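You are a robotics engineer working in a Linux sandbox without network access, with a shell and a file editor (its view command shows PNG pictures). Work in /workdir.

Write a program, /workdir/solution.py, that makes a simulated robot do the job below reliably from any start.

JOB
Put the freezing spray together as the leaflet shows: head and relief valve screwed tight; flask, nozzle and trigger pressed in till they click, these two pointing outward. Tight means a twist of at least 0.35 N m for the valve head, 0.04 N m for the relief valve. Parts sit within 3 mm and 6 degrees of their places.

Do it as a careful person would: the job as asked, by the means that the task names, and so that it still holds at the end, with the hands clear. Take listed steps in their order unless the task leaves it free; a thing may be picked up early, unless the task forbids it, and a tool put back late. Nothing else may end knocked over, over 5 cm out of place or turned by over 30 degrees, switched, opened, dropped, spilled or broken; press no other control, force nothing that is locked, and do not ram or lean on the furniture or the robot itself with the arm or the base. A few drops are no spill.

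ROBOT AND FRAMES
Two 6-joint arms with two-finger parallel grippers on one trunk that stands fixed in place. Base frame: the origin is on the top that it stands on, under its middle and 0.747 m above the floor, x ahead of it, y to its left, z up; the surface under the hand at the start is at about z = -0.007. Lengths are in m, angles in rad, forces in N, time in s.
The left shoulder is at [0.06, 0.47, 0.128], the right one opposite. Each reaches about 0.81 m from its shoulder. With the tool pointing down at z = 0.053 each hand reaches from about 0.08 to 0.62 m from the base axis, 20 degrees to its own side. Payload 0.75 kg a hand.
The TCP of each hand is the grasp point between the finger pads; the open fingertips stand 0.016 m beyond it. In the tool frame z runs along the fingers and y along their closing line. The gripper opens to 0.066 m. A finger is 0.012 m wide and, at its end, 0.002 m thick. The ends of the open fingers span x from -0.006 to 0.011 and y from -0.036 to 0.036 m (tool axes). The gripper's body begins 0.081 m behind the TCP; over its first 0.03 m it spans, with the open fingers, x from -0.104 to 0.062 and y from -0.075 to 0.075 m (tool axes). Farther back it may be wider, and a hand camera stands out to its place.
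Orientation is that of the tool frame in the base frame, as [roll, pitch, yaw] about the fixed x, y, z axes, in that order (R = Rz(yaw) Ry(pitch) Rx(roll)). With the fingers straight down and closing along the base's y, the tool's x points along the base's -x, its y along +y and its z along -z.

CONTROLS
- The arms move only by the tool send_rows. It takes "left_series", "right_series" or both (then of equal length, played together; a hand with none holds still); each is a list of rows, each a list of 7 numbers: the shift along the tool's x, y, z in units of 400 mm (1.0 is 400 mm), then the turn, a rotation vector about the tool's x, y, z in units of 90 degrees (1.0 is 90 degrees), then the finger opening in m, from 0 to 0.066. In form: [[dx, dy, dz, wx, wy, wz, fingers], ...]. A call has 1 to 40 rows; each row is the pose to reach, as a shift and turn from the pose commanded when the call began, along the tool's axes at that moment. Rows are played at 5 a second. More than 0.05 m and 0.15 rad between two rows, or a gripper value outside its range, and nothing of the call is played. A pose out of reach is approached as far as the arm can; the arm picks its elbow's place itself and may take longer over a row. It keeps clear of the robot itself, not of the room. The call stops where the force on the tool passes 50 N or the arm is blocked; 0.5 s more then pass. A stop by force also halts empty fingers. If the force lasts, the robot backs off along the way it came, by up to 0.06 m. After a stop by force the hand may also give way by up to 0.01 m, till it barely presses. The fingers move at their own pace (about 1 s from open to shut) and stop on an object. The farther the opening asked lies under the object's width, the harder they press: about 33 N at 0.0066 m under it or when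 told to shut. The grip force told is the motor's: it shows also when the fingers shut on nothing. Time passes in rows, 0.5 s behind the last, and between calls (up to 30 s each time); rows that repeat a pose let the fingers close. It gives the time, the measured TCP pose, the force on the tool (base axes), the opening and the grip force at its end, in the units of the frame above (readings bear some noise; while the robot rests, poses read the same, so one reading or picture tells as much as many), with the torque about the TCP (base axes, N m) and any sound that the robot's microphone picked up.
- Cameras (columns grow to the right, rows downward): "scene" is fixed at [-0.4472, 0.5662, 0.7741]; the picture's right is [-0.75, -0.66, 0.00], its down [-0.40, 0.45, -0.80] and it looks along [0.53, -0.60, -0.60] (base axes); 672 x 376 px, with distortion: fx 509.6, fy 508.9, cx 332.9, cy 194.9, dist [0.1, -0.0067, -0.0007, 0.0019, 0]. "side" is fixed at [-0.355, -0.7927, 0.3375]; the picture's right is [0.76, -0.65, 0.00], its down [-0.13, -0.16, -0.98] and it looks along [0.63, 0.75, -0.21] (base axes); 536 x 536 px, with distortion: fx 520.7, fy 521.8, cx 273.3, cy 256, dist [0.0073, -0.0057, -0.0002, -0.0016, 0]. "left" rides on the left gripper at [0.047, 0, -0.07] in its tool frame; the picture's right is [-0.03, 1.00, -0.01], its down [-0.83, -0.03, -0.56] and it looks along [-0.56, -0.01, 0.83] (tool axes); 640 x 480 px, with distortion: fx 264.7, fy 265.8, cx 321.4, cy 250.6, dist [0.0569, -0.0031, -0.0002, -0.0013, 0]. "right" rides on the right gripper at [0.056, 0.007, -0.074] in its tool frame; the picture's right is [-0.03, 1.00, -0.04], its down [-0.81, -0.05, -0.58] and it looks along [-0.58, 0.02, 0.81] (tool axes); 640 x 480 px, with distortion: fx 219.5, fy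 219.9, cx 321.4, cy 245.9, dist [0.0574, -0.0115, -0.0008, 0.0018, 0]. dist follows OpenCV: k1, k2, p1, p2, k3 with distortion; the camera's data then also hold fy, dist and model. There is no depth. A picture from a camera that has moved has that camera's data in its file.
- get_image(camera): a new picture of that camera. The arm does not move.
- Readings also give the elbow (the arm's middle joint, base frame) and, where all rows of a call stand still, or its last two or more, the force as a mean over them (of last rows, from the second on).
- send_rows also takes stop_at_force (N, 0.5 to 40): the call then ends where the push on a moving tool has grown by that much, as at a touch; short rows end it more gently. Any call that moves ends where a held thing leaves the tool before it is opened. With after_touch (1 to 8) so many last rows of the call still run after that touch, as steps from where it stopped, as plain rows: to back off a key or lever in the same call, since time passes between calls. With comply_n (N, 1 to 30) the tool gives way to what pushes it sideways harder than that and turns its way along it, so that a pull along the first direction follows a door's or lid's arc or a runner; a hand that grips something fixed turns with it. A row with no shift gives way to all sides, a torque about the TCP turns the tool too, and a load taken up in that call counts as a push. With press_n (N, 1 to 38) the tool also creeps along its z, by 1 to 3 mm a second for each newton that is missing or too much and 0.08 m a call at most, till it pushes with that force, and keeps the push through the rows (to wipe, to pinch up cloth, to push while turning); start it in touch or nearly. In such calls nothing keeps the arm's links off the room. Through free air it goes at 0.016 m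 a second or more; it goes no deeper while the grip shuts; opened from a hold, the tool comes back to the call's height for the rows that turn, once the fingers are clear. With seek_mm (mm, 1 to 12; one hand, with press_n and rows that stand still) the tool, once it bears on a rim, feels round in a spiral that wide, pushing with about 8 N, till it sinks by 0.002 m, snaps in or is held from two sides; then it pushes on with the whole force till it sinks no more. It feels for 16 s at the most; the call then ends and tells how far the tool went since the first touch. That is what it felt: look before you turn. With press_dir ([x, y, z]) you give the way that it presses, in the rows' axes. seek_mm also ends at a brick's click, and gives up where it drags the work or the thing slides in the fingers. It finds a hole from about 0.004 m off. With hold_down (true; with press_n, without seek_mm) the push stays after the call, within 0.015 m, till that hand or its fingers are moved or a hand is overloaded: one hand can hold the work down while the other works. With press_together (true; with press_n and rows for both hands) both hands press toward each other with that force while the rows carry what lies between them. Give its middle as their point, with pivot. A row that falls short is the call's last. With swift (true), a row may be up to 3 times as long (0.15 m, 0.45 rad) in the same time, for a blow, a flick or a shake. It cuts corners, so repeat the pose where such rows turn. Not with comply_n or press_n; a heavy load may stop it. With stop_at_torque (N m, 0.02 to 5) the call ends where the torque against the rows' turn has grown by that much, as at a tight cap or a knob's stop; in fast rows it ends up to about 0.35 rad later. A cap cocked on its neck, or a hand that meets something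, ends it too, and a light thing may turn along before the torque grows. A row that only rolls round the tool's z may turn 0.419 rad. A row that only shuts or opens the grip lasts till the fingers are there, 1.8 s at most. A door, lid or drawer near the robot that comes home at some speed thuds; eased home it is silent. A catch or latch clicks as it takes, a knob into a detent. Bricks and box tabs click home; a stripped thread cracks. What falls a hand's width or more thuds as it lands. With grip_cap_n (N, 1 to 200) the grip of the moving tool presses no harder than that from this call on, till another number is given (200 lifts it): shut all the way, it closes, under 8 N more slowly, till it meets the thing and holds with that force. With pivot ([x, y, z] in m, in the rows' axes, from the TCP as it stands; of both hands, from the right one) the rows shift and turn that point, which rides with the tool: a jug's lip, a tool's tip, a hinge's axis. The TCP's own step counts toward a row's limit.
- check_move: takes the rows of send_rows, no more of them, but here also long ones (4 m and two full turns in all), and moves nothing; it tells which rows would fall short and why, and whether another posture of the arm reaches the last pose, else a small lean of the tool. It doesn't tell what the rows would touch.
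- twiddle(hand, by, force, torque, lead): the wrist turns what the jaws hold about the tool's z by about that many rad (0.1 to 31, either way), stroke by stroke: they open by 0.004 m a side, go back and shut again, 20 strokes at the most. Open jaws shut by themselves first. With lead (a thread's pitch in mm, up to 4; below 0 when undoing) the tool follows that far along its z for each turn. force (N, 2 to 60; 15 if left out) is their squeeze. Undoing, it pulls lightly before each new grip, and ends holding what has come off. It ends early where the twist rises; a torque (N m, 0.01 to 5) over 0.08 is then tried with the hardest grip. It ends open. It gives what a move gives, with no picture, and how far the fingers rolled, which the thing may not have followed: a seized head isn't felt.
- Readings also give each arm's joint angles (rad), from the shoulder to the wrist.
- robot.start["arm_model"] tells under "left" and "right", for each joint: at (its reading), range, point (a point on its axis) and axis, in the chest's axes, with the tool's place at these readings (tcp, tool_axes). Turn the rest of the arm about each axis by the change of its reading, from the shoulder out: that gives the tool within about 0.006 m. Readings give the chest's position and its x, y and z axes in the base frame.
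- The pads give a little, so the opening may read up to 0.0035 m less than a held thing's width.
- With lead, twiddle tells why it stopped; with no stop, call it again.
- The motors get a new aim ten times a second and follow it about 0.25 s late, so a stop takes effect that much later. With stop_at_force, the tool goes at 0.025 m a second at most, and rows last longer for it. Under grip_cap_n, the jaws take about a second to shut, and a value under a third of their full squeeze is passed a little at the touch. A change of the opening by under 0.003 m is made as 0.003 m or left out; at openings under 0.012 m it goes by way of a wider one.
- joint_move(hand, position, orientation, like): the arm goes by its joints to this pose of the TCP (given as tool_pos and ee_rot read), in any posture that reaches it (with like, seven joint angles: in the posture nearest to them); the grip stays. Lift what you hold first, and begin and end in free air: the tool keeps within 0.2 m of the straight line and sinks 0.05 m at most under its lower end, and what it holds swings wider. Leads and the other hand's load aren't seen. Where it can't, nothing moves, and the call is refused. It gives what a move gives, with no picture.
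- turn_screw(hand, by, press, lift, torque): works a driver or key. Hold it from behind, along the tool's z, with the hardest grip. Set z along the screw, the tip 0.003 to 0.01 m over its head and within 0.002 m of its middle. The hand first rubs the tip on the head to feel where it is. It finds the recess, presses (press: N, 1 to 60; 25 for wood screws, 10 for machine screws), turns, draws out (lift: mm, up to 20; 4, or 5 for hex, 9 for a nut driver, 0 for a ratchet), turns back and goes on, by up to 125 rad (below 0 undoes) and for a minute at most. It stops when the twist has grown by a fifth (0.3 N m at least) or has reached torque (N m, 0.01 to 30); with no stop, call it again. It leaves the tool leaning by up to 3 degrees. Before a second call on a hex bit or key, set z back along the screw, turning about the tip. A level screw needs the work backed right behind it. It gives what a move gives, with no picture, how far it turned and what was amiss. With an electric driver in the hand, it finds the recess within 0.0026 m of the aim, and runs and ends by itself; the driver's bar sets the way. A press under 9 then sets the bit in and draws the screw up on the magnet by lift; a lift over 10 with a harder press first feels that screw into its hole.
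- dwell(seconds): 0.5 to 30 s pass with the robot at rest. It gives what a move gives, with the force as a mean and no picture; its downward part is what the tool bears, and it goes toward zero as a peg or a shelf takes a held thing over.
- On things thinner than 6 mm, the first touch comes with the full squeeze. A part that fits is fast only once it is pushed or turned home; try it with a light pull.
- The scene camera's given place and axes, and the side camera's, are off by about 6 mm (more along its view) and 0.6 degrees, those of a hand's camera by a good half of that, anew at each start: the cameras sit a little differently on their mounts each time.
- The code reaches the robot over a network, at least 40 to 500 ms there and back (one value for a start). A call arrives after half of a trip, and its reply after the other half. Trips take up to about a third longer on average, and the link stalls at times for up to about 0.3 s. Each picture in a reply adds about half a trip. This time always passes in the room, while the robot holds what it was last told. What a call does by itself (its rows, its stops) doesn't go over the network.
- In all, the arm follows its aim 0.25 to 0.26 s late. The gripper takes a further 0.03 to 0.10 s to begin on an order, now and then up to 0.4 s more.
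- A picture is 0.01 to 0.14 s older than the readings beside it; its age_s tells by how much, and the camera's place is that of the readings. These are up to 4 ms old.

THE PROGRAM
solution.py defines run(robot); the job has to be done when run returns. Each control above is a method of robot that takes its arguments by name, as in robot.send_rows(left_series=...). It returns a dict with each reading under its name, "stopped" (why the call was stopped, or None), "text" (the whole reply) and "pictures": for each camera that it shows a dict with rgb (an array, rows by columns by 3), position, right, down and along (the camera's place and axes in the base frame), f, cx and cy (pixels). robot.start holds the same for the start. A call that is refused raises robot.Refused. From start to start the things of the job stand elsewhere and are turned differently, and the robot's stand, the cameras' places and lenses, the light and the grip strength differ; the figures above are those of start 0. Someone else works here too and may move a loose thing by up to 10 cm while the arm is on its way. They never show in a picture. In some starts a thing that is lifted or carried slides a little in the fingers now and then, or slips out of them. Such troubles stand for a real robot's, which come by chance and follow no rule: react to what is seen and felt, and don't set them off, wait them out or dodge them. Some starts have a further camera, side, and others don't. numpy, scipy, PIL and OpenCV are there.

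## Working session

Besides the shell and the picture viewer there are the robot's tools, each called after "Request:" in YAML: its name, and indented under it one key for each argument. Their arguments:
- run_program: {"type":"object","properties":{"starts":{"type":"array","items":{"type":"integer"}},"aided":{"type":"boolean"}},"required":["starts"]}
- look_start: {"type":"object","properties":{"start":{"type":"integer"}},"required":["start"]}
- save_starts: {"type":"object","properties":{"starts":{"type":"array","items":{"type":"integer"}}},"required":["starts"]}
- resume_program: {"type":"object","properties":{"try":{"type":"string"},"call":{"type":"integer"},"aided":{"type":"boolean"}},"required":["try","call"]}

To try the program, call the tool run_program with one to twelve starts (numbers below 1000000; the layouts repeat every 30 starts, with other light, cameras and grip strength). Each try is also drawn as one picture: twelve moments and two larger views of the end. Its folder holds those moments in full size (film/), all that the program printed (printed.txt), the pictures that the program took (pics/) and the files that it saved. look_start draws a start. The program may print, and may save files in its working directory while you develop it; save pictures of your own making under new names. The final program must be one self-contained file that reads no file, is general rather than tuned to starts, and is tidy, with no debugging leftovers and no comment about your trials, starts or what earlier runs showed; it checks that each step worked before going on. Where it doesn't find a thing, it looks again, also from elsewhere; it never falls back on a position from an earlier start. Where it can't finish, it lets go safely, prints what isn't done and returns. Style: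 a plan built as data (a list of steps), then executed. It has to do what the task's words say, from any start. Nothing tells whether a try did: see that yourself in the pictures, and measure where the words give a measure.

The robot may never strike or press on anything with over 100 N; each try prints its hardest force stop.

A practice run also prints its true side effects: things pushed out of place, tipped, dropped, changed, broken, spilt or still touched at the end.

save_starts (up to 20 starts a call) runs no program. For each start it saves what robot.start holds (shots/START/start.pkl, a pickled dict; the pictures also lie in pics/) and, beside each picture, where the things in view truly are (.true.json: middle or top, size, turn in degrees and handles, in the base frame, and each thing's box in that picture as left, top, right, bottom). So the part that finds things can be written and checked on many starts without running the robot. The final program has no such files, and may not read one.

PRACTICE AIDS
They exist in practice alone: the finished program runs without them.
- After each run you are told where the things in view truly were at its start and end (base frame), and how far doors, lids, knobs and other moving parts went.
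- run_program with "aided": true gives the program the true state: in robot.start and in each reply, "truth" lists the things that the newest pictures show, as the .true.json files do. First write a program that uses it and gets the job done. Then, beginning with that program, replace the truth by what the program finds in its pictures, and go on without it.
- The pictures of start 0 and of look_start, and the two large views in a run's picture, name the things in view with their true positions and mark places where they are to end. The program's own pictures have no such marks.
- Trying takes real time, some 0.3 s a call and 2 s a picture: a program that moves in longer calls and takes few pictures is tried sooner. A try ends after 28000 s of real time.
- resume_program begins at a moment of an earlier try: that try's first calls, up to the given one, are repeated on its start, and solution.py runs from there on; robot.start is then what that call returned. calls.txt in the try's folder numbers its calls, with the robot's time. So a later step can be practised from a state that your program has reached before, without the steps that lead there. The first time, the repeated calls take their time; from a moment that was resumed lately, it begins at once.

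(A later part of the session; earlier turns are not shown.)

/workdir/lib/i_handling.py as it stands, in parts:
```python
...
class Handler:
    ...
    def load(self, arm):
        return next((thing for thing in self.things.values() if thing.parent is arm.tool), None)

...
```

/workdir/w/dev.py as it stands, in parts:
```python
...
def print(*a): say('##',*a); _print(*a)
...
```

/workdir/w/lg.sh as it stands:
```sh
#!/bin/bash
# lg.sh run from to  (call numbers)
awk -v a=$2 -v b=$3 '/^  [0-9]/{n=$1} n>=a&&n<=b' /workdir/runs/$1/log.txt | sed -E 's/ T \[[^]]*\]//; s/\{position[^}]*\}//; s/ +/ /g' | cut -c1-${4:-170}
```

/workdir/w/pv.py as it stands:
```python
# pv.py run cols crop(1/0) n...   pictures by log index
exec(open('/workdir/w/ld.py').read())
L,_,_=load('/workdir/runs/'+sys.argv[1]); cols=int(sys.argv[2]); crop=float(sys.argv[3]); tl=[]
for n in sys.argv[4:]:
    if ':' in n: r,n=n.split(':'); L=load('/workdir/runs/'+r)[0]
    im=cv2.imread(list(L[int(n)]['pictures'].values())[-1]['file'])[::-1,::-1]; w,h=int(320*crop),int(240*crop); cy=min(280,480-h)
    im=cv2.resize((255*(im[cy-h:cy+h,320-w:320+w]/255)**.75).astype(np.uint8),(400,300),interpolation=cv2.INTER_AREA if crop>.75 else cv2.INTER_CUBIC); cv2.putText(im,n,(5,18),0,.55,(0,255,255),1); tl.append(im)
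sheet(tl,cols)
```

```bash
cd /workdir && w/lg.sh 056_start17 148 166 110 | grep -v "fit" ; echo; w/lg.sh 056_start22 190 233 110 | grep -v "fit" | tail -32; echo;  w/lg.sh 054_start19 158 176 110 | grep -v "fit"
```

```text
 148 t239.6 {right: 5} [ 238.2 -110.4 29.9] F [0.8, 4.2, 7.5] op4.6 g0.1
 150 t241.2 {right: 2} [ 237.7 -111.2 27.1] F [-3.1, -9.3, 1.9] op4.6 g0.0
 151 t242.3 {right: 2} [ 238.5 -111.2 22.7] F [-5.5, -14.0, 5.8] op4.5 g0.1
 152 t243.5 {right: 2} [ 238.7 -111.2 22.6] F [-3.0, -10.8, 5.1] op4.5 g0.0
 153 t244.7 {right: 2} [ 238.7 -111.2 22.6] F [-3.6, -11.2, 4.9] op4.5 g0.0
 154 t245.8 {right: 2} [ 238.7 -111.2 22.6] F [-3.6, -11.7, 5.4] op4.5 g0.0
 155 t246.9 {right: 2} [ 238. -110.6 22.2] F [-5.0, -14.6, 5.3] op4.3 g0.1
 156 t248.1 {right: 2} [ 238. -110.7 21.7] F [-4.1, -9.5, 6.3] op4.5 g0.1
 157 t249.2 {right: 2} [ 238.8 -111.2 21.2] F [-0.6, -0.6, 2.6] op4.5 g0.1
 158 t250.8 {right: 4} [ 239.8 -111.6 21.6] F [0.6, -5.2, 3.6] op29.0 g0.1
 159 t252.9 {right: 4} [ 240.3 -111.6 21.6] F [-0.5, -0.5, 3.2] op24.6 g0.0
 160 t254.6 {right: 4} [ 241. -111.6 21.3] F [-0.4, 1.2, 3.4] op30.2 g0.1
 161 t256.1 {right: 4} [ 240.5 -111.4 21.2] F [1.2, 4.7, 2.9] op23.4 g0.4
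 162 t258.5 {right: 4} [ 241. -111.5 21.2] F [0.5, 1.7, 2.0] op30.9 g0.0
 164 t262.2 {right: 6} [ 240.3 -114.1 40.9] F [-0.4, -3.4, -10.3] op31.4 g0.0
 166 t265.3 {right: 4} [ 239.8 -114. 40.9] F [2.4, 5.7, 1.8] op4.8 g0.1
true
## Setback (lay the seal ring round the neck): the ring does not show in the fingers
== None recover call 166 real 373 k 0.993

 196 t311.7 {left: 6} [181.7 182.6 215.8] F [-4.4, 13.9, -7.2] op66.0 g0.2
 198 t314.1 {left: 6} [183.7 80.7 216.3] F [-4.9, 17.7, -9.5] op66.0 g0.0
 200 t318.1 {left: 14} [182.3 375.5 216. ] F [7.7, -7.8, 7.2] op66.0 g0.1
 201 t320.1 {right: 6} [ 179.5 -377.7 213.4] F [5.0, 1.2, -2.7] op65.4 g0.0
 203 t322.6 {right: 6} [ 180.1 -279.6 210.9] F [-4.6, -9.2, -6.2] op65.4 g0.1
 205 t325.0 {right: 6} [ 177.9 -177.3 215.8] F [-3.0, -11.6, -8.2] op65.4 g0.0
 207 t327.4 {right: 6} [178. -78.9 216.5] F [-5.2, -15.8, -7.6] op65.4 g0.0
search ring 8 False [-0.8 3.5 30.7] -1 <ring [0.229, -0.072, 0.011] yNone tNone z0.012>
search ring 8 True [227.5 -69. 10.5] 0 <ring [0.229, -0.072, 0.011] yNone tNone z0.012>
 209 t334.2 {right: 10} [229.7 -63.6 95.5] F [-8.2, -16.2, -1.4] op65.4 g0.1
 211 t336.8 {right: 4} [230.2 -63.9 54. ] F [2.0, 5.7, 4.0] op5.6 g0.1
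 213 t338.5 {right: 2} [229.7 -63.4 48. ] F [-3.7, -8.7, 3.2] op5.6 g0.0
 214 t340.3 {right: 5} [230.9 -62.4 30.6] F [2.1, 3.9, 6.3] op5.6 g0.0
 216 t342.1 {right: 2} [229.8 -62.3 28.7] F [-2.6, -3.4, 3.3] op5.6 g0.0
 217 t343.2 {right: 2} [230.3 -63. 22.3] F [-4.8, -12.0, 2.7] op5.6 g0.1
 218 t344.4 {right: 2} [230. -62.9 22.4] F [4.5, 10.2, -2.7] op5.6 g0.3
 219 t345.6 {right: 2} [229.7 -62.7 22.3] F [8.7, 16.9, -1.6] op5.6 g0.1
 220 t346.8 {right: 2} [229.7 -62.7 22.3] F [6.4, 12.7, -2.6] op5.6 g0.5
 221 t348.0 {right: 2} [229.4 -62.5 22.4] F [6.8, 12.2, -3.2] op5.9 g0.3
 222 t349.2 {right: 2} [229.2 -62.6 22.4] F [-0.5, -0.3, -6.2] op5.6 g0.1
 223 t350.3 {right: 2} [229.4 -63.1 22.8] F [3.8, 7.9, -3.7] op5.6 g0.1
 224 t351.5 {right: 2} [230.3 -61.4 22.3] F [4.2, 7.3, 1.3] op5.6 g0.1
 225 t353.1 {right: 4} [230.2 -61.3 22.1] F [6.3, 13.4, 3.0] op29.5 g0.0
 226 t354.7 {right: 4} [230.4 -61.4 22.2] F [-1.2, -1.5, -1.6] op22.9 g0.5
 227 t356.3 {right: 4} [230.2 -61.4 22.2] F [1.8, 2.9, 0.7] op29.8 g0.1
 228 t358.0 {right: 4} [230.5 -61.5 22.2] F [4.3, 6.9, -0.6] op22.9 g0.1
 229 t359.6 {right: 4} [230.2 -61.3 22.2] F [-0.1, -1.4, -0.3] op30.7 g0.0
 231 t362.6 {right: 6} [229.9 -62. 45.7] F [4.5, 7.6, -4.4] op30.7 g0.2
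 233 t366.0 {right: 4} [229.7 -61.8 45.7] F [3.5, 6.4, 2.1] op5.6 g0.1
true
## Setback (lay the seal ring round the neck): the ring does not show in the fingers
== None recover call 233 real 496 k 0.972

 159 t218.1 {right: 2} [ 217.4 -179.5 45.7] F [-2.9, -6.7, 3.3] op16.2 g0.0
 160 t219.6 {right: 5} [ 217.8 -178.3 29.2] F [0.5, 4.0, 6.0] op16.2 g0.0
 162 t221.0 {right: 3} [ 216.8 -178.4 21.5] F [0.6, 3.2, 7.9] op16.2 g0.0
 163 t221.9 {right: 2} [ 217. -179.2 20.6] F [-2.4, -1.7, 3.9] op16.2 g0.0
 164 t223.3 {right: 4} [ 217. -179.4 20.4] F [-1.2, -4.1, -1.9] op30.2 g0.0
 166 t225.8 {right: 6} [ 216.6 -181.8 43.3] F [-0.9, -2.3, -10.6] op30.2 g0.1
in hand ring swing 14 [ 0. -0.4 -1.8] [7.6 1.3] op -0.1
 168 t227.6 {right: 3} [ 215.9 -182.7 44.9] F [0.0, -0.9, -10.3] op30.2 g0.2
 169 t230.2 {right: 10} [168.2 -46.5 151.7] F [-3.3, -19.9, -5.7] op30.2 g0.0
 171 t233.0 {right: 6} [125.5 2.2 153.8] F [-1.5, -18.9, -5.1] op30.2 g0.0
 172 t234.1 {right: 3} [125.6 0.9 145.1] F [1.7, 5.8, 6.7] op30.2 g0.0
 174 t236.4 {right: 3} [124.9 2.9 138.7] F [1.7, 6.1, 5.8] op30.2 g0.1
 175 t237.4 {right: 2} [124.7 3. 137.7] F [1.2, 6.5, 1.7] op30.8 g2.1
 176 t238.3 {right: 2} [124.7 2.6 137.6] F [0.3, -0.3, -7.1] op30.5 g1.0
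```

```bash
cd /workdir && grep -n -i "ring" old/v043/i_handling.py | cut -c1-150 | grep -v -i "bearing\|during" | head -30; sed -n '/def slip_on/,/^    def [a-r]/p' old/v043/*.py | head -40; for r in 043_start7 043_start17 043_start22 043_start6 043_start29 043_start19 043_start26 043_start28; do echo $r; grep "^## Setback" runs/$r/log.txt | cut -c1-110 | head -3; done
```

```text
26:    "ring": Part("flask", (0, 0, 104.9), 23, -2.5, 46.6, squash=0.84, lean=10 * DEG),
38:SEARCH_ORDER = ("foot", "ring", "valve", "stand", "head", "tube", "nozzle", "trigger", "sleeve",
109:        for thing in (self.things[name] for name in ("ring", "valve") if name in names):
196:        elif name == "ring" and thing.local[2, 3] > 0.012:
201:        elif name == "ring":
229:        arm.grip(width if name == "ring" else 0)
249:        if name == "ring":
272:        if name == "ring":
288:        """Level the ring while the other hand looks on, and let it go round on top of the neck."""
289:        ring, onlooker = self.things["ring"], next(other for other in self.arms if other is not arm)
294:            ring.loosen(spread([1, 0.2, 1], [1, 8, 0]))
295:            self.look(onlooker, *self.mounted, "ring")
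296:            arm.settle(goal(over), ring.local[:3, 3])
297:            self.check_hold(arm, "ring", *self.mounted)
298:        arm.settle(goal(0), ring.local[:3, 3], spread([0.6, 0.6, 1.5], 2))
300:            arm.grip((PARTS["ring"].width + slack) * self.world.mm)
304:    def bed_ring(self, arm):
305:        """Brush the ring off the neck's rim if it hangs there, and centre it on the shoulder."""
306:        ring, flask, mm = self.things["ring"], self.things["flask"], self.world.mm
308:            if (ring.local - self.seat("ring"))[2, 3] < 0.005:
310:            high = unit((flask.pose[:3, 3] - ring.pose[:3, 3] - 0.02 * ring.pose[:3, 2]) * [1, 1, 0])
313:            self.look(arm, *self.mounted, "ring")
318:            self.set_on("ring", 0)
319:            self.inspect(arm, "ring")
328:            arm.roll(0, (PARTS["ring"].width - 3) * mm)
330:        self.set_on("ring", 0)
331:        self.inspect(arm, "ring")
389:            sigmas = spread([2, 2, 9], [9, 9, 0]) if name == "ring" else spread([1, 1, 3], [1, 1, 4])
    def slip_on(self, arm, goal):
        """Level the ring while the other hand looks on, and let it go round on top of the neck."""
        ring, onlooker = self.things["ring"], next(other for other in self.arms if other is not arm)
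        neck = self.world.body(self.things["flask"]).world(RIM * Z)
        axes = pointing(bearing(neck - onlooker.tool.shoulder))
        self.travel(onlooker, frame(neck, axes) @ frame([0.22, 0, -0.02], rot(-25 * DEG * Y)))
        for over in (6, 3):
            ring.loosen(spread([1, 0.2, 1], [1, 8, 0]))
            self.look(onlooker, *self.mounted, "ring")
            arm.settle(goal(over), ring.local[:3, 3])
            self.check_hold(arm, "ring", *self.mounted)
        arm.settle(goal(0), ring.local[:3, 3], spread([0.6, 0.6, 1.5], 2))
        for slack in (-3, 1.5):
            arm.grip((PARTS["ring"].width + slack) * self.world.mm)
        arm.move(goal(-13), step=0.004)
        self.park(onlooker)

    def bed_ring(self, arm):
043_start7
## Setback (lay the seal ring round the neck): the ring does not show in the fingers
## Setback (lay the seal ring round the neck): not found: ring
## Setback (lay the seal ring round the neck): not found: ring
043_start17
## Setback (stand the foot where both hands reach it): the foot caught on its way in
## Setback (stand the foot where both hands reach it): the foot caught on its way in
## Setback (stand the foot where both hands reach it): the foot caught on its way in
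043_start22
## Setback (slide the sleeve over the flask): the sleeve caught on its way in
## Setback (slide the sleeve over the flask): the spray is not where it was
## Setback (lay the seal ring round the neck): the ring does not show in the fingers
043_start6
## Setback (clear the hands and check the spray): not seen in place: head, valve, trigger, nozzle
## Setback (clear the hands and check the spray): not seen in place: head, valve, trigger, nozzle
## Setback (clear the hands and check the spray): not seen in place: head, valve, trigger, nozzle
043_start29
## Setback (stand the foot where both hands reach it): stopped in row 4 (left hand): the held thing left the t
## Setback (press the trigger on, pointing outward): the trigger has not gone home
## Setback (press the trigger on, pointing outward): the trigger caught on its way in
043_start19
## Setback (stand the foot where both hands reach it): the foot caught on its way in
## Setback (stand the foot where both hands reach it): the foot does not show in the fingers
## Setback (press the flask into the foot): the flask caught on its way in
043_start26
## Setback (slide the sleeve over the flask): the left arm fell short
## Setback (slide the sleeve over the flask): the left arm fell short
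## Setback (slide the sleeve over the flask): the left arm fell short
043_start28
## Setback (find the parts): a move was refused: row 1 steps farther than a row can; nothing moved
## Setback (screw the relief valve on tight): stopped in row 8 (left hand): the held thing left the tool; the 
## Setback (screw the relief valve on tight): the fingers missed the valve
```

```bash
cd /workdir && export OMP_NUM_THREADS=1 OPENBLAS_NUM_THREADS=1; sed -n 190,206p old/v043/i_handling.py; for r in 043_start7 043_start22; do echo $r; awk '/^== 4/{c++} c==1' runs/$r/log.txt | grep -E "fit .* ring|Setback|in hand" | head -24 | cut -c1-100; done
```

```text
        yaws, tips, lean = arm.inward + np.arange(-150, 151, 15) * DEG, part.tips, part.lean
        middle = thing.pose
        if name in ("nozzle", "trigger"):
            yaws = [bearing(-thing.pose[:3, 0])]
            if arm.tool.joints_for(self.hand_at(thing.pose, part.tips, yaws[0])) is None:
                yaws = [bearing(thing.pose[:3, 0])]
        elif name == "ring" and thing.local[2, 3] > 0.012:
            stand = self.world.body(self.things["stand"])
            yaws = bearing(stand.pose[:3, 1]) + np.array([-6, 0, 6, 174, 180, 186]) * DEG
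            off_bars = np.clip(RESTS[name][0] - stand.local(middle[:3, 3])[0], -3, 3)
            middle = shifted(middle, off_bars * self.world.mm * stand.pose[:3, 0])
        elif name == "ring":
            tips, lean = 0.5, 0
        poses = [self.hand_at(middle, tips, yaw, lean) @ frame(wall * self.world.mm * Y)
                 for yaw in yaws for wall in {part.wall, -part.wall}]
        return inverse(thing.pose) @ self.roomiest(arm, name, poses)

043_start7
    fit 147l ring sup0.99 seen0.81 len350 m0.7 [ 0.1  1.4  0.  -0.  -0.1  0. ]
    fit 149l ring sup0.97 seen1.00 len493 m1.1 [ 0.2 -0.   0.8  0.  -0.1  0. ]
    fit 152l ring sup0.95 seen0.87 len510 m1.2 [-0.1  0.   0.3 -0.  -0.3  0. ]
    fit 157l ring sup0.99 seen0.90 len303 m2.4 [ 0.5  2.1  1.   0.5 -0.9  1.5]
    fit 159l ring sup1.00 seen0.90 len304 m1.1 [ 0.4  0.1 -0.1  0.6 -0.2 -0. ]
in hand ring swing -94 [ 0.3  0.3 -1.3] [-10.8   0.8] op -7.5
    fit 161l ring sup0.83 seen0.89 len284 m6.2 [ 3.5 -2.1  0.8  2.7  2.   0.3]
    fit 164l ring sup0.04 seen0.92 len286 m2.1 [ 1.  -0.8  0.6  0.7  0.9  0.1]
    fit 164l ring sup0.05 seen1.00 len264 m2.4 [ 4.  -2.6  6.9  8.3 12.8 -0.2]
## Setback (lay the seal ring round the neck): the ring does not show in the fingers
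043_start22
    fit 195r ring sup0.90 seen0.80 len330 m0.7 [-0.9  0.7 -0.4  0.   0.   0. ]
    fit 197r ring sup0.96 seen0.79 len393 m0.8 [-0.2  0.2 -0.7  0.  -0.1  0. ]
    fit 201r ring sup0.98 seen0.81 len463 m1.1 [-0.5  0.  -0.5 -0.  -0.2  0. ]
    fit 212r ring sup0.52 seen0.81 len248 m4.2 [-2.4 -0.2 -1.2 -4.8 -4.7 -1.5]
    fit 214r ring sup0.09 seen0.86 len272 m1.0 [ 0.5 -0.4  0.   0.5  0.4 -0.1]
    fit 214r ring sup0.63 seen0.99 len271 m5.5 [  5.3   1.3  -9.8 -11.2  -8.3   2.5]
in hand ring swing 46 [ 6.5  2.3 20.5] [-29.   -2.8] op -7.3
    fit 217r ring sup0.01 seen0.99 len271 m0.1 [ 0.  0.  0.  0.  0. -0.]
    fit 217r ring sup0.07 seen0.85 len186 m3.0 [ -4.8   3.6   7.1 -12.4 -15.1   0.1]
## Setback (lay the seal ring round the neck): the ring does not show in the fingers
```

```bash
cd /workdir && export OMP_NUM_THREADS=1 OPENBLAS_NUM_THREADS=1; w/lg.sh 043_start22 200 214 110 | grep -v fit; w/lg.sh 043_start7 151 164 110 | grep -v fit;  python3 w/pv.py 043_start22 3 0.6 201 212 214 043_start7:159 161 164
```

```text
 200 t317.4 {right: 5} [234.9 -70.2 36.1] F [2.0, 3.2, 16.2] op61.1 g0.0
 202 t319.3 {right: 3} [235.5 -69.4 35.6] F [2.7, 4.0, 19.5] op61.1 g0.0
 203 t320.5 {right: 2} [234.8 -69.7 35.7] F [-7.6, -12.3, 13.8] op61.1 g0.1
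 204 t321.7 {right: 2} [234.5 -70.2 35. ] F [-7.2, -13.1, 17.0] op61.1 g0.0
 205 t322.9 {right: 2} [235.7 -68. 36. ] F [5.4, 10.0, 21.0] op61.1 g0.1
 206 t324.1 {right: 2} [235.2 -68.9 35.5] F [-5.4, -9.1, 18.6] op61.1 g0.0
 207 t325.2 {right: 2} [235.2 -69. 35.4] F [-1.5, -7.1, 20.2] op61.1 g0.0
 208 t326.4 {right: 2} [234.8 -70.2 35.1] F [-0.7, -2.5, 19.9] op61.1 g0.1
 209 t327.6 {right: 2} [234.2 -70.6 34.9] F [-4.3, -7.9, 18.6] op61.1 g0.1
 210 t328.8 {right: 2} [234.3 -70.5 34.8] F [-3.6, -9.5, 17.8] op61.1 g0.1
 211 t330.4 {right: 4} [234.5 -70.5 35.8] F [3.9, 7.4, 10.8] op38.1 g0.1
ring est [111.8 -70.9 6.4] [-4.5 4.8] true [114. -70. 7.8] [0. 0.]
 213 t332.9 {right: 6} [231.5 -74.6 50.5] F [-0.1, -0.9, -10.4] op38.1 g0.0
in hand ring swing 46 [ 6.5 2.3 20.5] [-29. -2.8] op -7.3
 151 t231.1 {left: 5} [167.4 48.9 29.1] F [1.8, -3.4, 6.3] op60.1 g0.1
 153 t232.5 {left: 2} [167.2 49.9 23.9] F [-5.8, 17.0, 0.4] op60.1 g0.0
 154 t233.6 {left: 2} [167.2 48.9 23.7] F [1.5, -7.5, -6.4] op60.1 g0.1
 155 t234.8 {left: 2} [167.7 48.9 24.8] F [4.2, -14.9, -5.5] op60.1 g0.1
 156 t236.8 {left: 4} [167.9 49.3 24.8] F [-2.3, 6.3, -3.5] op36.0 g0.1
ring est [71.6 94.4 8.3] [-0.9 -0.5] true [71. 95. 6.8] [-0. 0.]
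 158 t239.1 {left: 6} [168.4 49.8 47.2] F [0.2, 1.5, -9.4] op36.0 g0.0
in hand ring swing -94 [ 0.3 0.3 -1.3] [-10.8 0.8] op -7.5
 160 t246.5 {left: 31} [113. 16.5 145.8] F [-0.7, 19.8, -5.2] op36.0 g0.0
 162 t249.9 {left: 10} [ 95. -42.7 151.7] F [0.5, 23.6, -6.5] op36.0 g0.2
 163 t251.2 {left: 3} [ 94.9 -43.7 140.4] F [0.6, -4.7, 7.1] op36.0 g0.1
true ring[ 3.5 -10.2 25.6]y-93t0
## Setback (lay the seal ring round the neck): the ring does not show in the fingers
== None recover call 164 real 392 k 0.934
```

View /workdir/w/a.png

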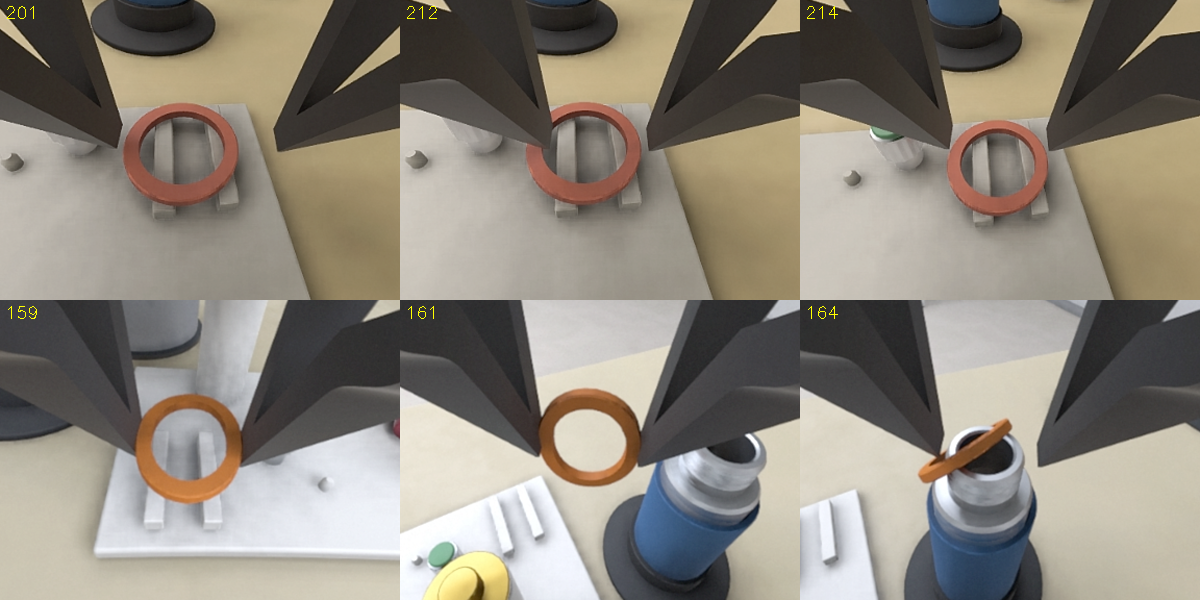

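```bash
cd /workdir && export OMP_NUM_THREADS=1 OPENBLAS_NUM_THREADS=1; cat w/ed.py; ls runs | grep -E "^03[89]|^04[0-2]"; python3 w/ring.py 042_start1 043_start6 043_start29 | cut -c1-120; sed -n '/^class Shape/,/^class Body/p' lib/b_solids.py
```

```text
def ed(p,*pairs):
    p='/workdir/'+p; s=open(p).read()
    for a,b in zip(pairs[::2],pairs[1::2]):
        assert s.count(a)==1,(s.count(a),a)
        s=s.replace(a,b)
    open(p,'w').write(s)
def meth(p,name,new):
    """replace a whole method"""
    import re
    p='/workdir/'+p; s=open(p).read(); assert s.count(f'    def {name}(')==1,name
    i=s.index(f'    def {name}('); m=re.compile(r'\n\n+(?=    [d@#]|[^ \n])').search(s,i); j=m.start()+1 if m else len(s)
    open(p,'w').write(s[:i]+new.strip('\n')+'\n'+s[j:] if new else s[:i]+s[j+1:])
038_start0
038_start1
038_start7
039_start1
040_start1
041_start1
042_start1
042_start1 call headz centre circum r radii zmin zmax
[ 59.5   0.    2.    1.  -19.    1.9   0.9  21.6  19.7  20.9  22.7  23.3 -18.8 -18. ]
[111.5  -1.8   1.9   1.5 -19.    1.8   1.3  21.7  19.3  21.3  22.2  23.9 -20.8 -18. ]
[163.5 -13.    1.   -1.  -19.1   1.4  -0.7  21.5  19.8  21.2  21.9  22.8 -21.  -18. ]
[215.5 -17.4  -0.5  -0.1 -19.6  -0.5   0.4  21.5  19.9  21.   22.   23.1 -21.  -18.2]
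[267.5 -18.   -1.4   0.8 -19.8  -1.3   1.2  21.5  19.8  20.8  21.9  23.1 -21.  -18. ]
[326.8 -17.8  -1.    0.9 -19.6  -0.7   1.   21.5  19.9  21.1  21.5  23.3 -21.2 -18.2]
[381.  -17.2   1.    1.1 -19.2   1.5   0.9  21.5  20.2  21.   21.4  23.4 -21.2 -18.2]
[432.  -17.    1.1   1.  -19.    1.5   0.6  21.6  20.3  20.8  21.8  23.3 -21.  -18. ]
[457.  -17.    1.    1.  -19.    1.3   0.8  21.5  19.8  21.4  21.6  22.8 -21.  -18. ]
043_start6 call headz centre circum r radii zmin zmax
[224.    0.   -1.8   0.  -19.   -1.8  -0.2  21.3  19.7  20.9  22.   23.  -21.  -20.1]
[279.    0.   -0.6  -1.4 -19.   -0.5  -1.1  21.5  20.   21.2  22.1  23.1 -21.  -18.9]
[334.  -12.   -0.   -1.6 -19.1  -0.2  -1.4  21.4  20.   21.2  21.8  22.8 -19.5 -17.7]
[389.  -16.5  -0.9  -1.4 -19.3  -0.7  -1.5  21.6  19.6  20.3  22.5  24.2 -20.2 -18.7]
[444.5 -17.3  -3.4  -1.7 -19.3  -2.7  -2.1  21.9  19.3  19.6  23.   25.9 -20.9 -18.4]
[503.5 -17.4  -2.9   1.1 -19.3  -2.9   0.3  21.7  19.   19.4  22.5  25.8 -21.  -20.7]
[559.  -17.2  -3.    2.  -19.   -3.1   1.8  21.7  19.   19.   23.   25.7 -21.  -21. ]
[614.  -17.3  -2.5   2.1 -19.1  -2.6   1.9  21.7  19.   19.4  23.1  25.3 -21.  -19. ]
[641.  -17.   -2.    2.  -19.   -2.3   2.1  21.9  19.   20.1  23.   25.5 -21.  -18. ]
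043_start29 call headz centre circum r radii zmin zmax
[273.5   0.   -1.    1.  -20.   -1.    1.3  22.   20.1  21.6  22.6  23.7 -21.  -21. ]
[331.5   0.    0.    1.  -20.   -0.    1.7  21.9  20.   21.7  22.3  23.3 -21.  -19.3]
[389.7 -11.7   0.9   1.4 -19.9   0.7   1.4  22.   20.4  21.8  22.3  23.7 -20.4 -18. ]
[450.2 -17.5   2.   -0.8 -19.8   1.8  -0.7  22.2  20.   20.7  23.3  25.  -21.3 -19.1]
[508.9 -18.    0.1   0.3 -20.   -0.1   0.3  22.4  19.8  20.5  23.7  25.7 -21.5 -19.4]
[569.5 -18.4  -1.2   0.2 -19.9  -1.2   0.2  22.4  19.4  20.6  23.6  26.1 -21.9 -19.9]
[628.9 -17.5  -0.9   3.3 -19.3  -0.7   3.1  22.3  19.5  20.4  24.1  25.7 -21.2 -18.7]
[703.6 -17.7  -0.4   3.  -19.5  -0.6   2.6  22.1  19.6  20.5  23.7  24.9 -21.  -18. ]
[756.  -18.    0.    2.  -19.   -0.3   2.6  22.2  19.3  21.1  23.8  24.8 -21.  -18. ]
class Shape:
    """A rigid thing made of solids, stretched along its axes by some factors."""

    def __init__(self, *solids, stretch=(1, 1, 1)):
        self.solids, self.stretch = solids, np.array(stretch)
        self.colours = np.array([solid.colour for solid in solids])
        self.points = np.vstack([solid.points for solid in solids])
        self.middle = (self.points.min(0) + self.points.max(0)) / 2
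        self.radius = norm(self.points - self.middle).max() + 3

    def edges(self, eye):
        """The solids' edge samples, and for each sample the number of its solid."""
        found = [solid.edges(eye) for solid in self.solids]
        owner = np.concatenate([np.full(len(f[0]), i) for i, f in enumerate(found)])
        return *(np.concatenate(column) for column in zip(*found)), owner

    def blocks(self, points, ends):
        ends = np.broadcast_to(ends, points.shape)
        way = ends - points
        t = np.clip(dot(self.middle - points, way) / dot(way, way), 0, 1)
        near = norm(points + t[:, None] * way - self.middle) < self.radius
        hit = np.zeros(len(points), bool)
        for solid in self.solids:
            todo = np.flatnonzero(near & ~hit)
            if len(todo):
                hit[todo] = solid.blocks(points[todo], ends[todo])
        return hit
```

```bash
cd /workdir && export OMP_NUM_THREADS=1 OPENBLAS_NUM_THREADS=1; grep -n "^centre" runs/056_start7/log.txt | head; awk '/^centre/{c++} c==1' runs/056_start7/log.txt | sed -E 's/ T \[[^]]*\]//; s/ +/ /g' | cut -c1-120
```

```text
293:centre [1.8 0.9] true [1. 1.]
320:centre [1.4 0.8] true [1. 1.]
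348:centre [2.3 0.8] true [2. 1.]
centre [1.8 0.9] true [1. 1.]
 216 t322.5 {left: 6} [103.3 -44.6 151.5] F [-3.0, 23.6, -7.1] op66.0 g0.1
 fit 217l foot sup0.78 seen0.45 len387 m0.6 [-0.4 0.2 0.1 0. -0. 0. ]
 fit 217l flask sup0.90 seen0.62 len435 m0.9 [-0. 0. 0.1 -0.2 -0. 0. ]
 fit 217l sleeve sup0.69 seen0.36 len245 m3.0 [-0. 0.1 1.3 0.7 0.2 0.1]
 218 t325.1 {left: 6} [104.3 -53.3 122.7] F [-1.4, 18.6, -4.0] op66.0 g0.0
 fit 219l foot sup0.78 seen0.43 len432 m1.0 [ 0.1 0.3 -0.2 0.1 0. -0. ]
 fit 219l flask sup0.85 seen0.63 len563 m1.2 [-0. 0.1 -0. -0.2 -0. -0. ]
 fit 219l sleeve sup0.74 seen0.36 len301 m2.3 [-0.1 0.1 0.5 0.6 0.1 0.2]
 220 t327.0 {left: 2} [104.3 -54.5 122.2] F [-0.7, 5.8, 2.6] op66.0 g0.1
 221 t328.1 {left: 2} [104.6 -54.5 120.8] F [-1.0, 16.8, -2.8] op66.0 g0.0
 222 t329.2 {left: 2} [104.6 -54.5 120.8] F [-0.1, 4.5, 2.9] op66.0 g0.0
 223 t330.3 {left: 2} [104.6 -54.5 120.8] F [0.0, 3.7, 3.2] op66.0 g0.0
 224 t331.4 {left: 2} [104.6 -54.8 120.8] F [-0.2, -1.6, 5.2] op66.0 g0.0
 225 t332.6 {left: 2} [104.8 -53.7 116.9] F [-1.6, 14.6, -2.8] op66.0 g0.0
 226 t333.7 {left: 2} [104.6 -53.4 117.1] F [0.4, -5.4, -4.2] op66.0 g0.1
 227 t334.8 {left: 2} [104.6 -53.4 117.1] F [0.9, -6.0, -3.7] op66.0 g0.1
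 228 t336.5 {left: 4} [104.7 -54.9 116.8] F [1.1, -18.8, 0.7] op47.1 g0.0
 229 t338.0 {left: 4} [105.3 -55.4 117.5] F [3.3, -30.3, 4.3] op41.2 g1.2
 230 t339.9 {left: 4} [105.2 -55.5 117.5] F [1.0, -19.0, 1.3] op66.0 g0.0
 231 t341.6 {left: 5} [104.1 -45.1 145.6] F [0.3, 1.3, -9.0] op66.0 g0.0
 232 t343.6 {left: 6} [ 95. 37.8 168.2] F [2.5, -21.7, 5.3] op66.0 g0.0
 fit 233l foot sup0.72 seen0.50 len300 m0.3 [-0.3 -0.2 0.2 -0. 0. -0. ]
 fit 233l flask sup0.86 seen0.62 len289 m0.6 [0. 0.3 0.5 0.1 0. 0. ]
 fit 233l sleeve sup0.72 seen0.44 len213 m2.1 [-0.1 -0.1 0.7 0.4 -0.1 -0.2]
 fit 233l ring sup0.95 seen0.48 len139 m0.8 [ 1.4 0.8 -0.4 1.4 1.4 -0. ]
seen ring[-0.7 1.4 -0.6]t2 / ring[ 0.5 -1.3 -0.4]y-113t0 
```

```bash
cd /workdir && export OMP_NUM_THREADS=1 OPENBLAS_NUM_THREADS=1; python3 - <<'E'
import pickle,numpy as np
np.set_printoptions(precision=1,suppress=True,linewidth=200)
L=pickle.load(open('runs/056_start7/log.pkl','rb'))
for i in list(range(225,231))+list(range(241,250))+list(range(259,268)):
    if i>=len(L): break
    r=L[i]
    if 'left_tool_pos' not in r or r['call']=='get_image': continue
    T={t['name']:t for t in r.get('truth',[])}
    print(i,np.array(r['left_tool_pos'])*1000,np.array(r['left_joint angles'])*1000,r['left_ft_force'],r['left_opening'],r['left_gripper_force'],[T[n]['centre'] for n in('spray flask','seal ring') if n in T])
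E
```

```text
225 [104.8 -53.7 116.9] [1478.  675.    0.  923.   19. 1587.  293.] [-1.6, 14.6, -2.8] 0.066 0.0 [[0.1, -0.059, 0.064], [0.101, -0.058, 0.104]]
226 [104.6 -53.4 117.1] [1478.  677.    0.  922.   19. 1588.  293.] [0.4, -5.4, -4.2] 0.066 0.1 [[0.1, -0.059, 0.064], [0.101, -0.058, 0.104]]
227 [104.6 -53.4 117.1] [1478.  677.    0.  922.   19. 1588.  293.] [0.9, -6.0, -3.7] 0.066 0.1 [[0.1, -0.059, 0.064], [0.101, -0.058, 0.104]]
228 [104.7 -54.9 116.8] [1478.  677.    0.  922.   19. 1581.  300.] [1.1, -18.8, 0.7] 0.0471 0.0 [[0.1, -0.059, 0.064], [0.101, -0.058, 0.104]]
229 [105.3 -55.4 117.5] [1478.  675.    0.  922.   17. 1578.  300.] [3.3, -30.3, 4.3] 0.0412 1.2 [[0.1, -0.059, 0.064], [0.1, -0.058, 0.104]]
230 [105.2 -55.5 117.5] [1478.  675.    0.  922.   17. 1578.  300.] [1.0, -19.0, 1.3] 0.066 0.0 [[0.1, -0.059, 0.064], [0.101, -0.058, 0.104]]
241 [105.7 -54.5 116.8] [1478.  667.    0.  941.   17. 1562.  342.] [2.3, -17.9, -1.7] 0.066 0.1 [[0.1, -0.059, 0.064], [0.101, -0.058, 0.104]]
242 [105.6 -54.4 116.8] [1478.  667.    0.  941.   17. 1564.  342.] [1.5, -16.9, -1.7] 0.066 0.1 [[0.1, -0.059, 0.064], [0.101, -0.058, 0.104]]
243 [104.5 -53.7 116.8] [1478.  667.    0.  941.   23. 1567.  342.] [1.6, -16.0, -0.8] 0.066 0.1 [[0.1, -0.059, 0.064], [0.101, -0.058, 0.104]]
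244 [104.7 -55.5 117.9] [1478.  663.    0.  941.   21. 1559.  342.] [2.2, -30.8, 3.7] 0.066 0.1 [[0.1, -0.059, 0.064], [0.101, -0.058, 0.104]]
245 [104.8 -54.5 116.8] [1478.  663.    0.  944.   21. 1560.  342.] [0.8, -20.0, 3.1] 0.066 0.1 [[0.1, -0.059, 0.064], [0.101, -0.058, 0.104]]
246 [104.8 -52.6 118.5] [1478.  656.    0.  953.   21. 1560.  342.] [2.7, -22.6, 0.9] 0.066 0.0 [[0.1, -0.059, 0.064], [0.101, -0.058, 0.104]]
247 [104.8 -52.  118.5] [1478.  656.    0.  953.   21. 1562.  342.] [0.5, -4.1, -6.0] 0.0471 0.1 [[0.1, -0.059, 0.064], [0.101, -0.058, 0.104]]
248 [105.1 -52.1 119.7] [1477.  653.    0.  953.   19. 1562.  342.] [2.9, -19.9, 0.0] 0.0412 0.3 [[0.1, -0.059, 0.064], [0.101, -0.058, 0.104]]
249 [105.  -52.1 119.7] [1477.  653.    0.  953.   19. 1562.  342.] [1.1, -9.2, -3.9] 0.066 0.0 [[0.1, -0.059, 0.064], [0.102, -0.058, 0.104]]
259 [104.6 -54.4 118.9] [1480.  672.    0.  923.   14. 1581.  141.] [-1.4, 6.0, -3.9] 0.066 0.0 [[0.1, -0.059, 0.064], [0.102, -0.058, 0.104]]
260 [103.9 -54.8 119. ] [1480.  672.    0.  923.   17. 1581.  141.] [0.1, -12.6, 2.7] 0.066 0.1 [[0.1, -0.059, 0.064], [0.102, -0.058, 0.104]]
261 [103.8 -53.8 118.6] [1480.  672.    0.  923.   17. 1587.  141.] [-1.9, 9.6, -6.2] 0.066 0.0 [[0.1, -0.059, 0.064], [0.102, -0.058, 0.104]]
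262 [104.1 -53.7 118.6] [1480.  672.    0.  923.   16. 1587.  147.] [-0.5, 5.3, -3.2] 0.066 0.0 [[0.1, -0.059, 0.064], [0.102, -0.058, 0.104]]
263 [104.9 -55.4 118.5] [1480.  672.    0.  923.   12. 1576.  147.] [2.8, -21.6, 5.1] 0.066 0.0 [[0.1, -0.059, 0.064], [0.102, -0.058, 0.104]]
264 [104.1 -55.5 118.4] [1480.  672.    0.  923.   17. 1576.  141.] [2.8, -13.3, 2.5] 0.066 0.0 [[0.1, -0.059, 0.064], [0.102, -0.058, 0.104]]
265 [104.6 -55.3 118.4] [1480.  672.    0.  923.   16. 1576.  141.] [2.5, -13.6, 1.4] 0.0471 0.1 [[0.1, -0.059, 0.064], [0.102, -0.058, 0.104]]
266 [105.9 -54.9 119.1] [1478.  670.    0.  923.   14. 1578.  141.] [1.6, -7.1, 2.2] 0.0391 2.0 [[0.1, -0.059, 0.064], [0.101, -0.058, 0.104]]
267 [105.6 -54.4 119.1] [1480.  670.    0.  923.   12. 1581.  141.] [1.4, -0.6, -1.5] 0.066 0.1 [[0.1, -0.059, 0.064], [0.102, -0.058, 0.104]]
```

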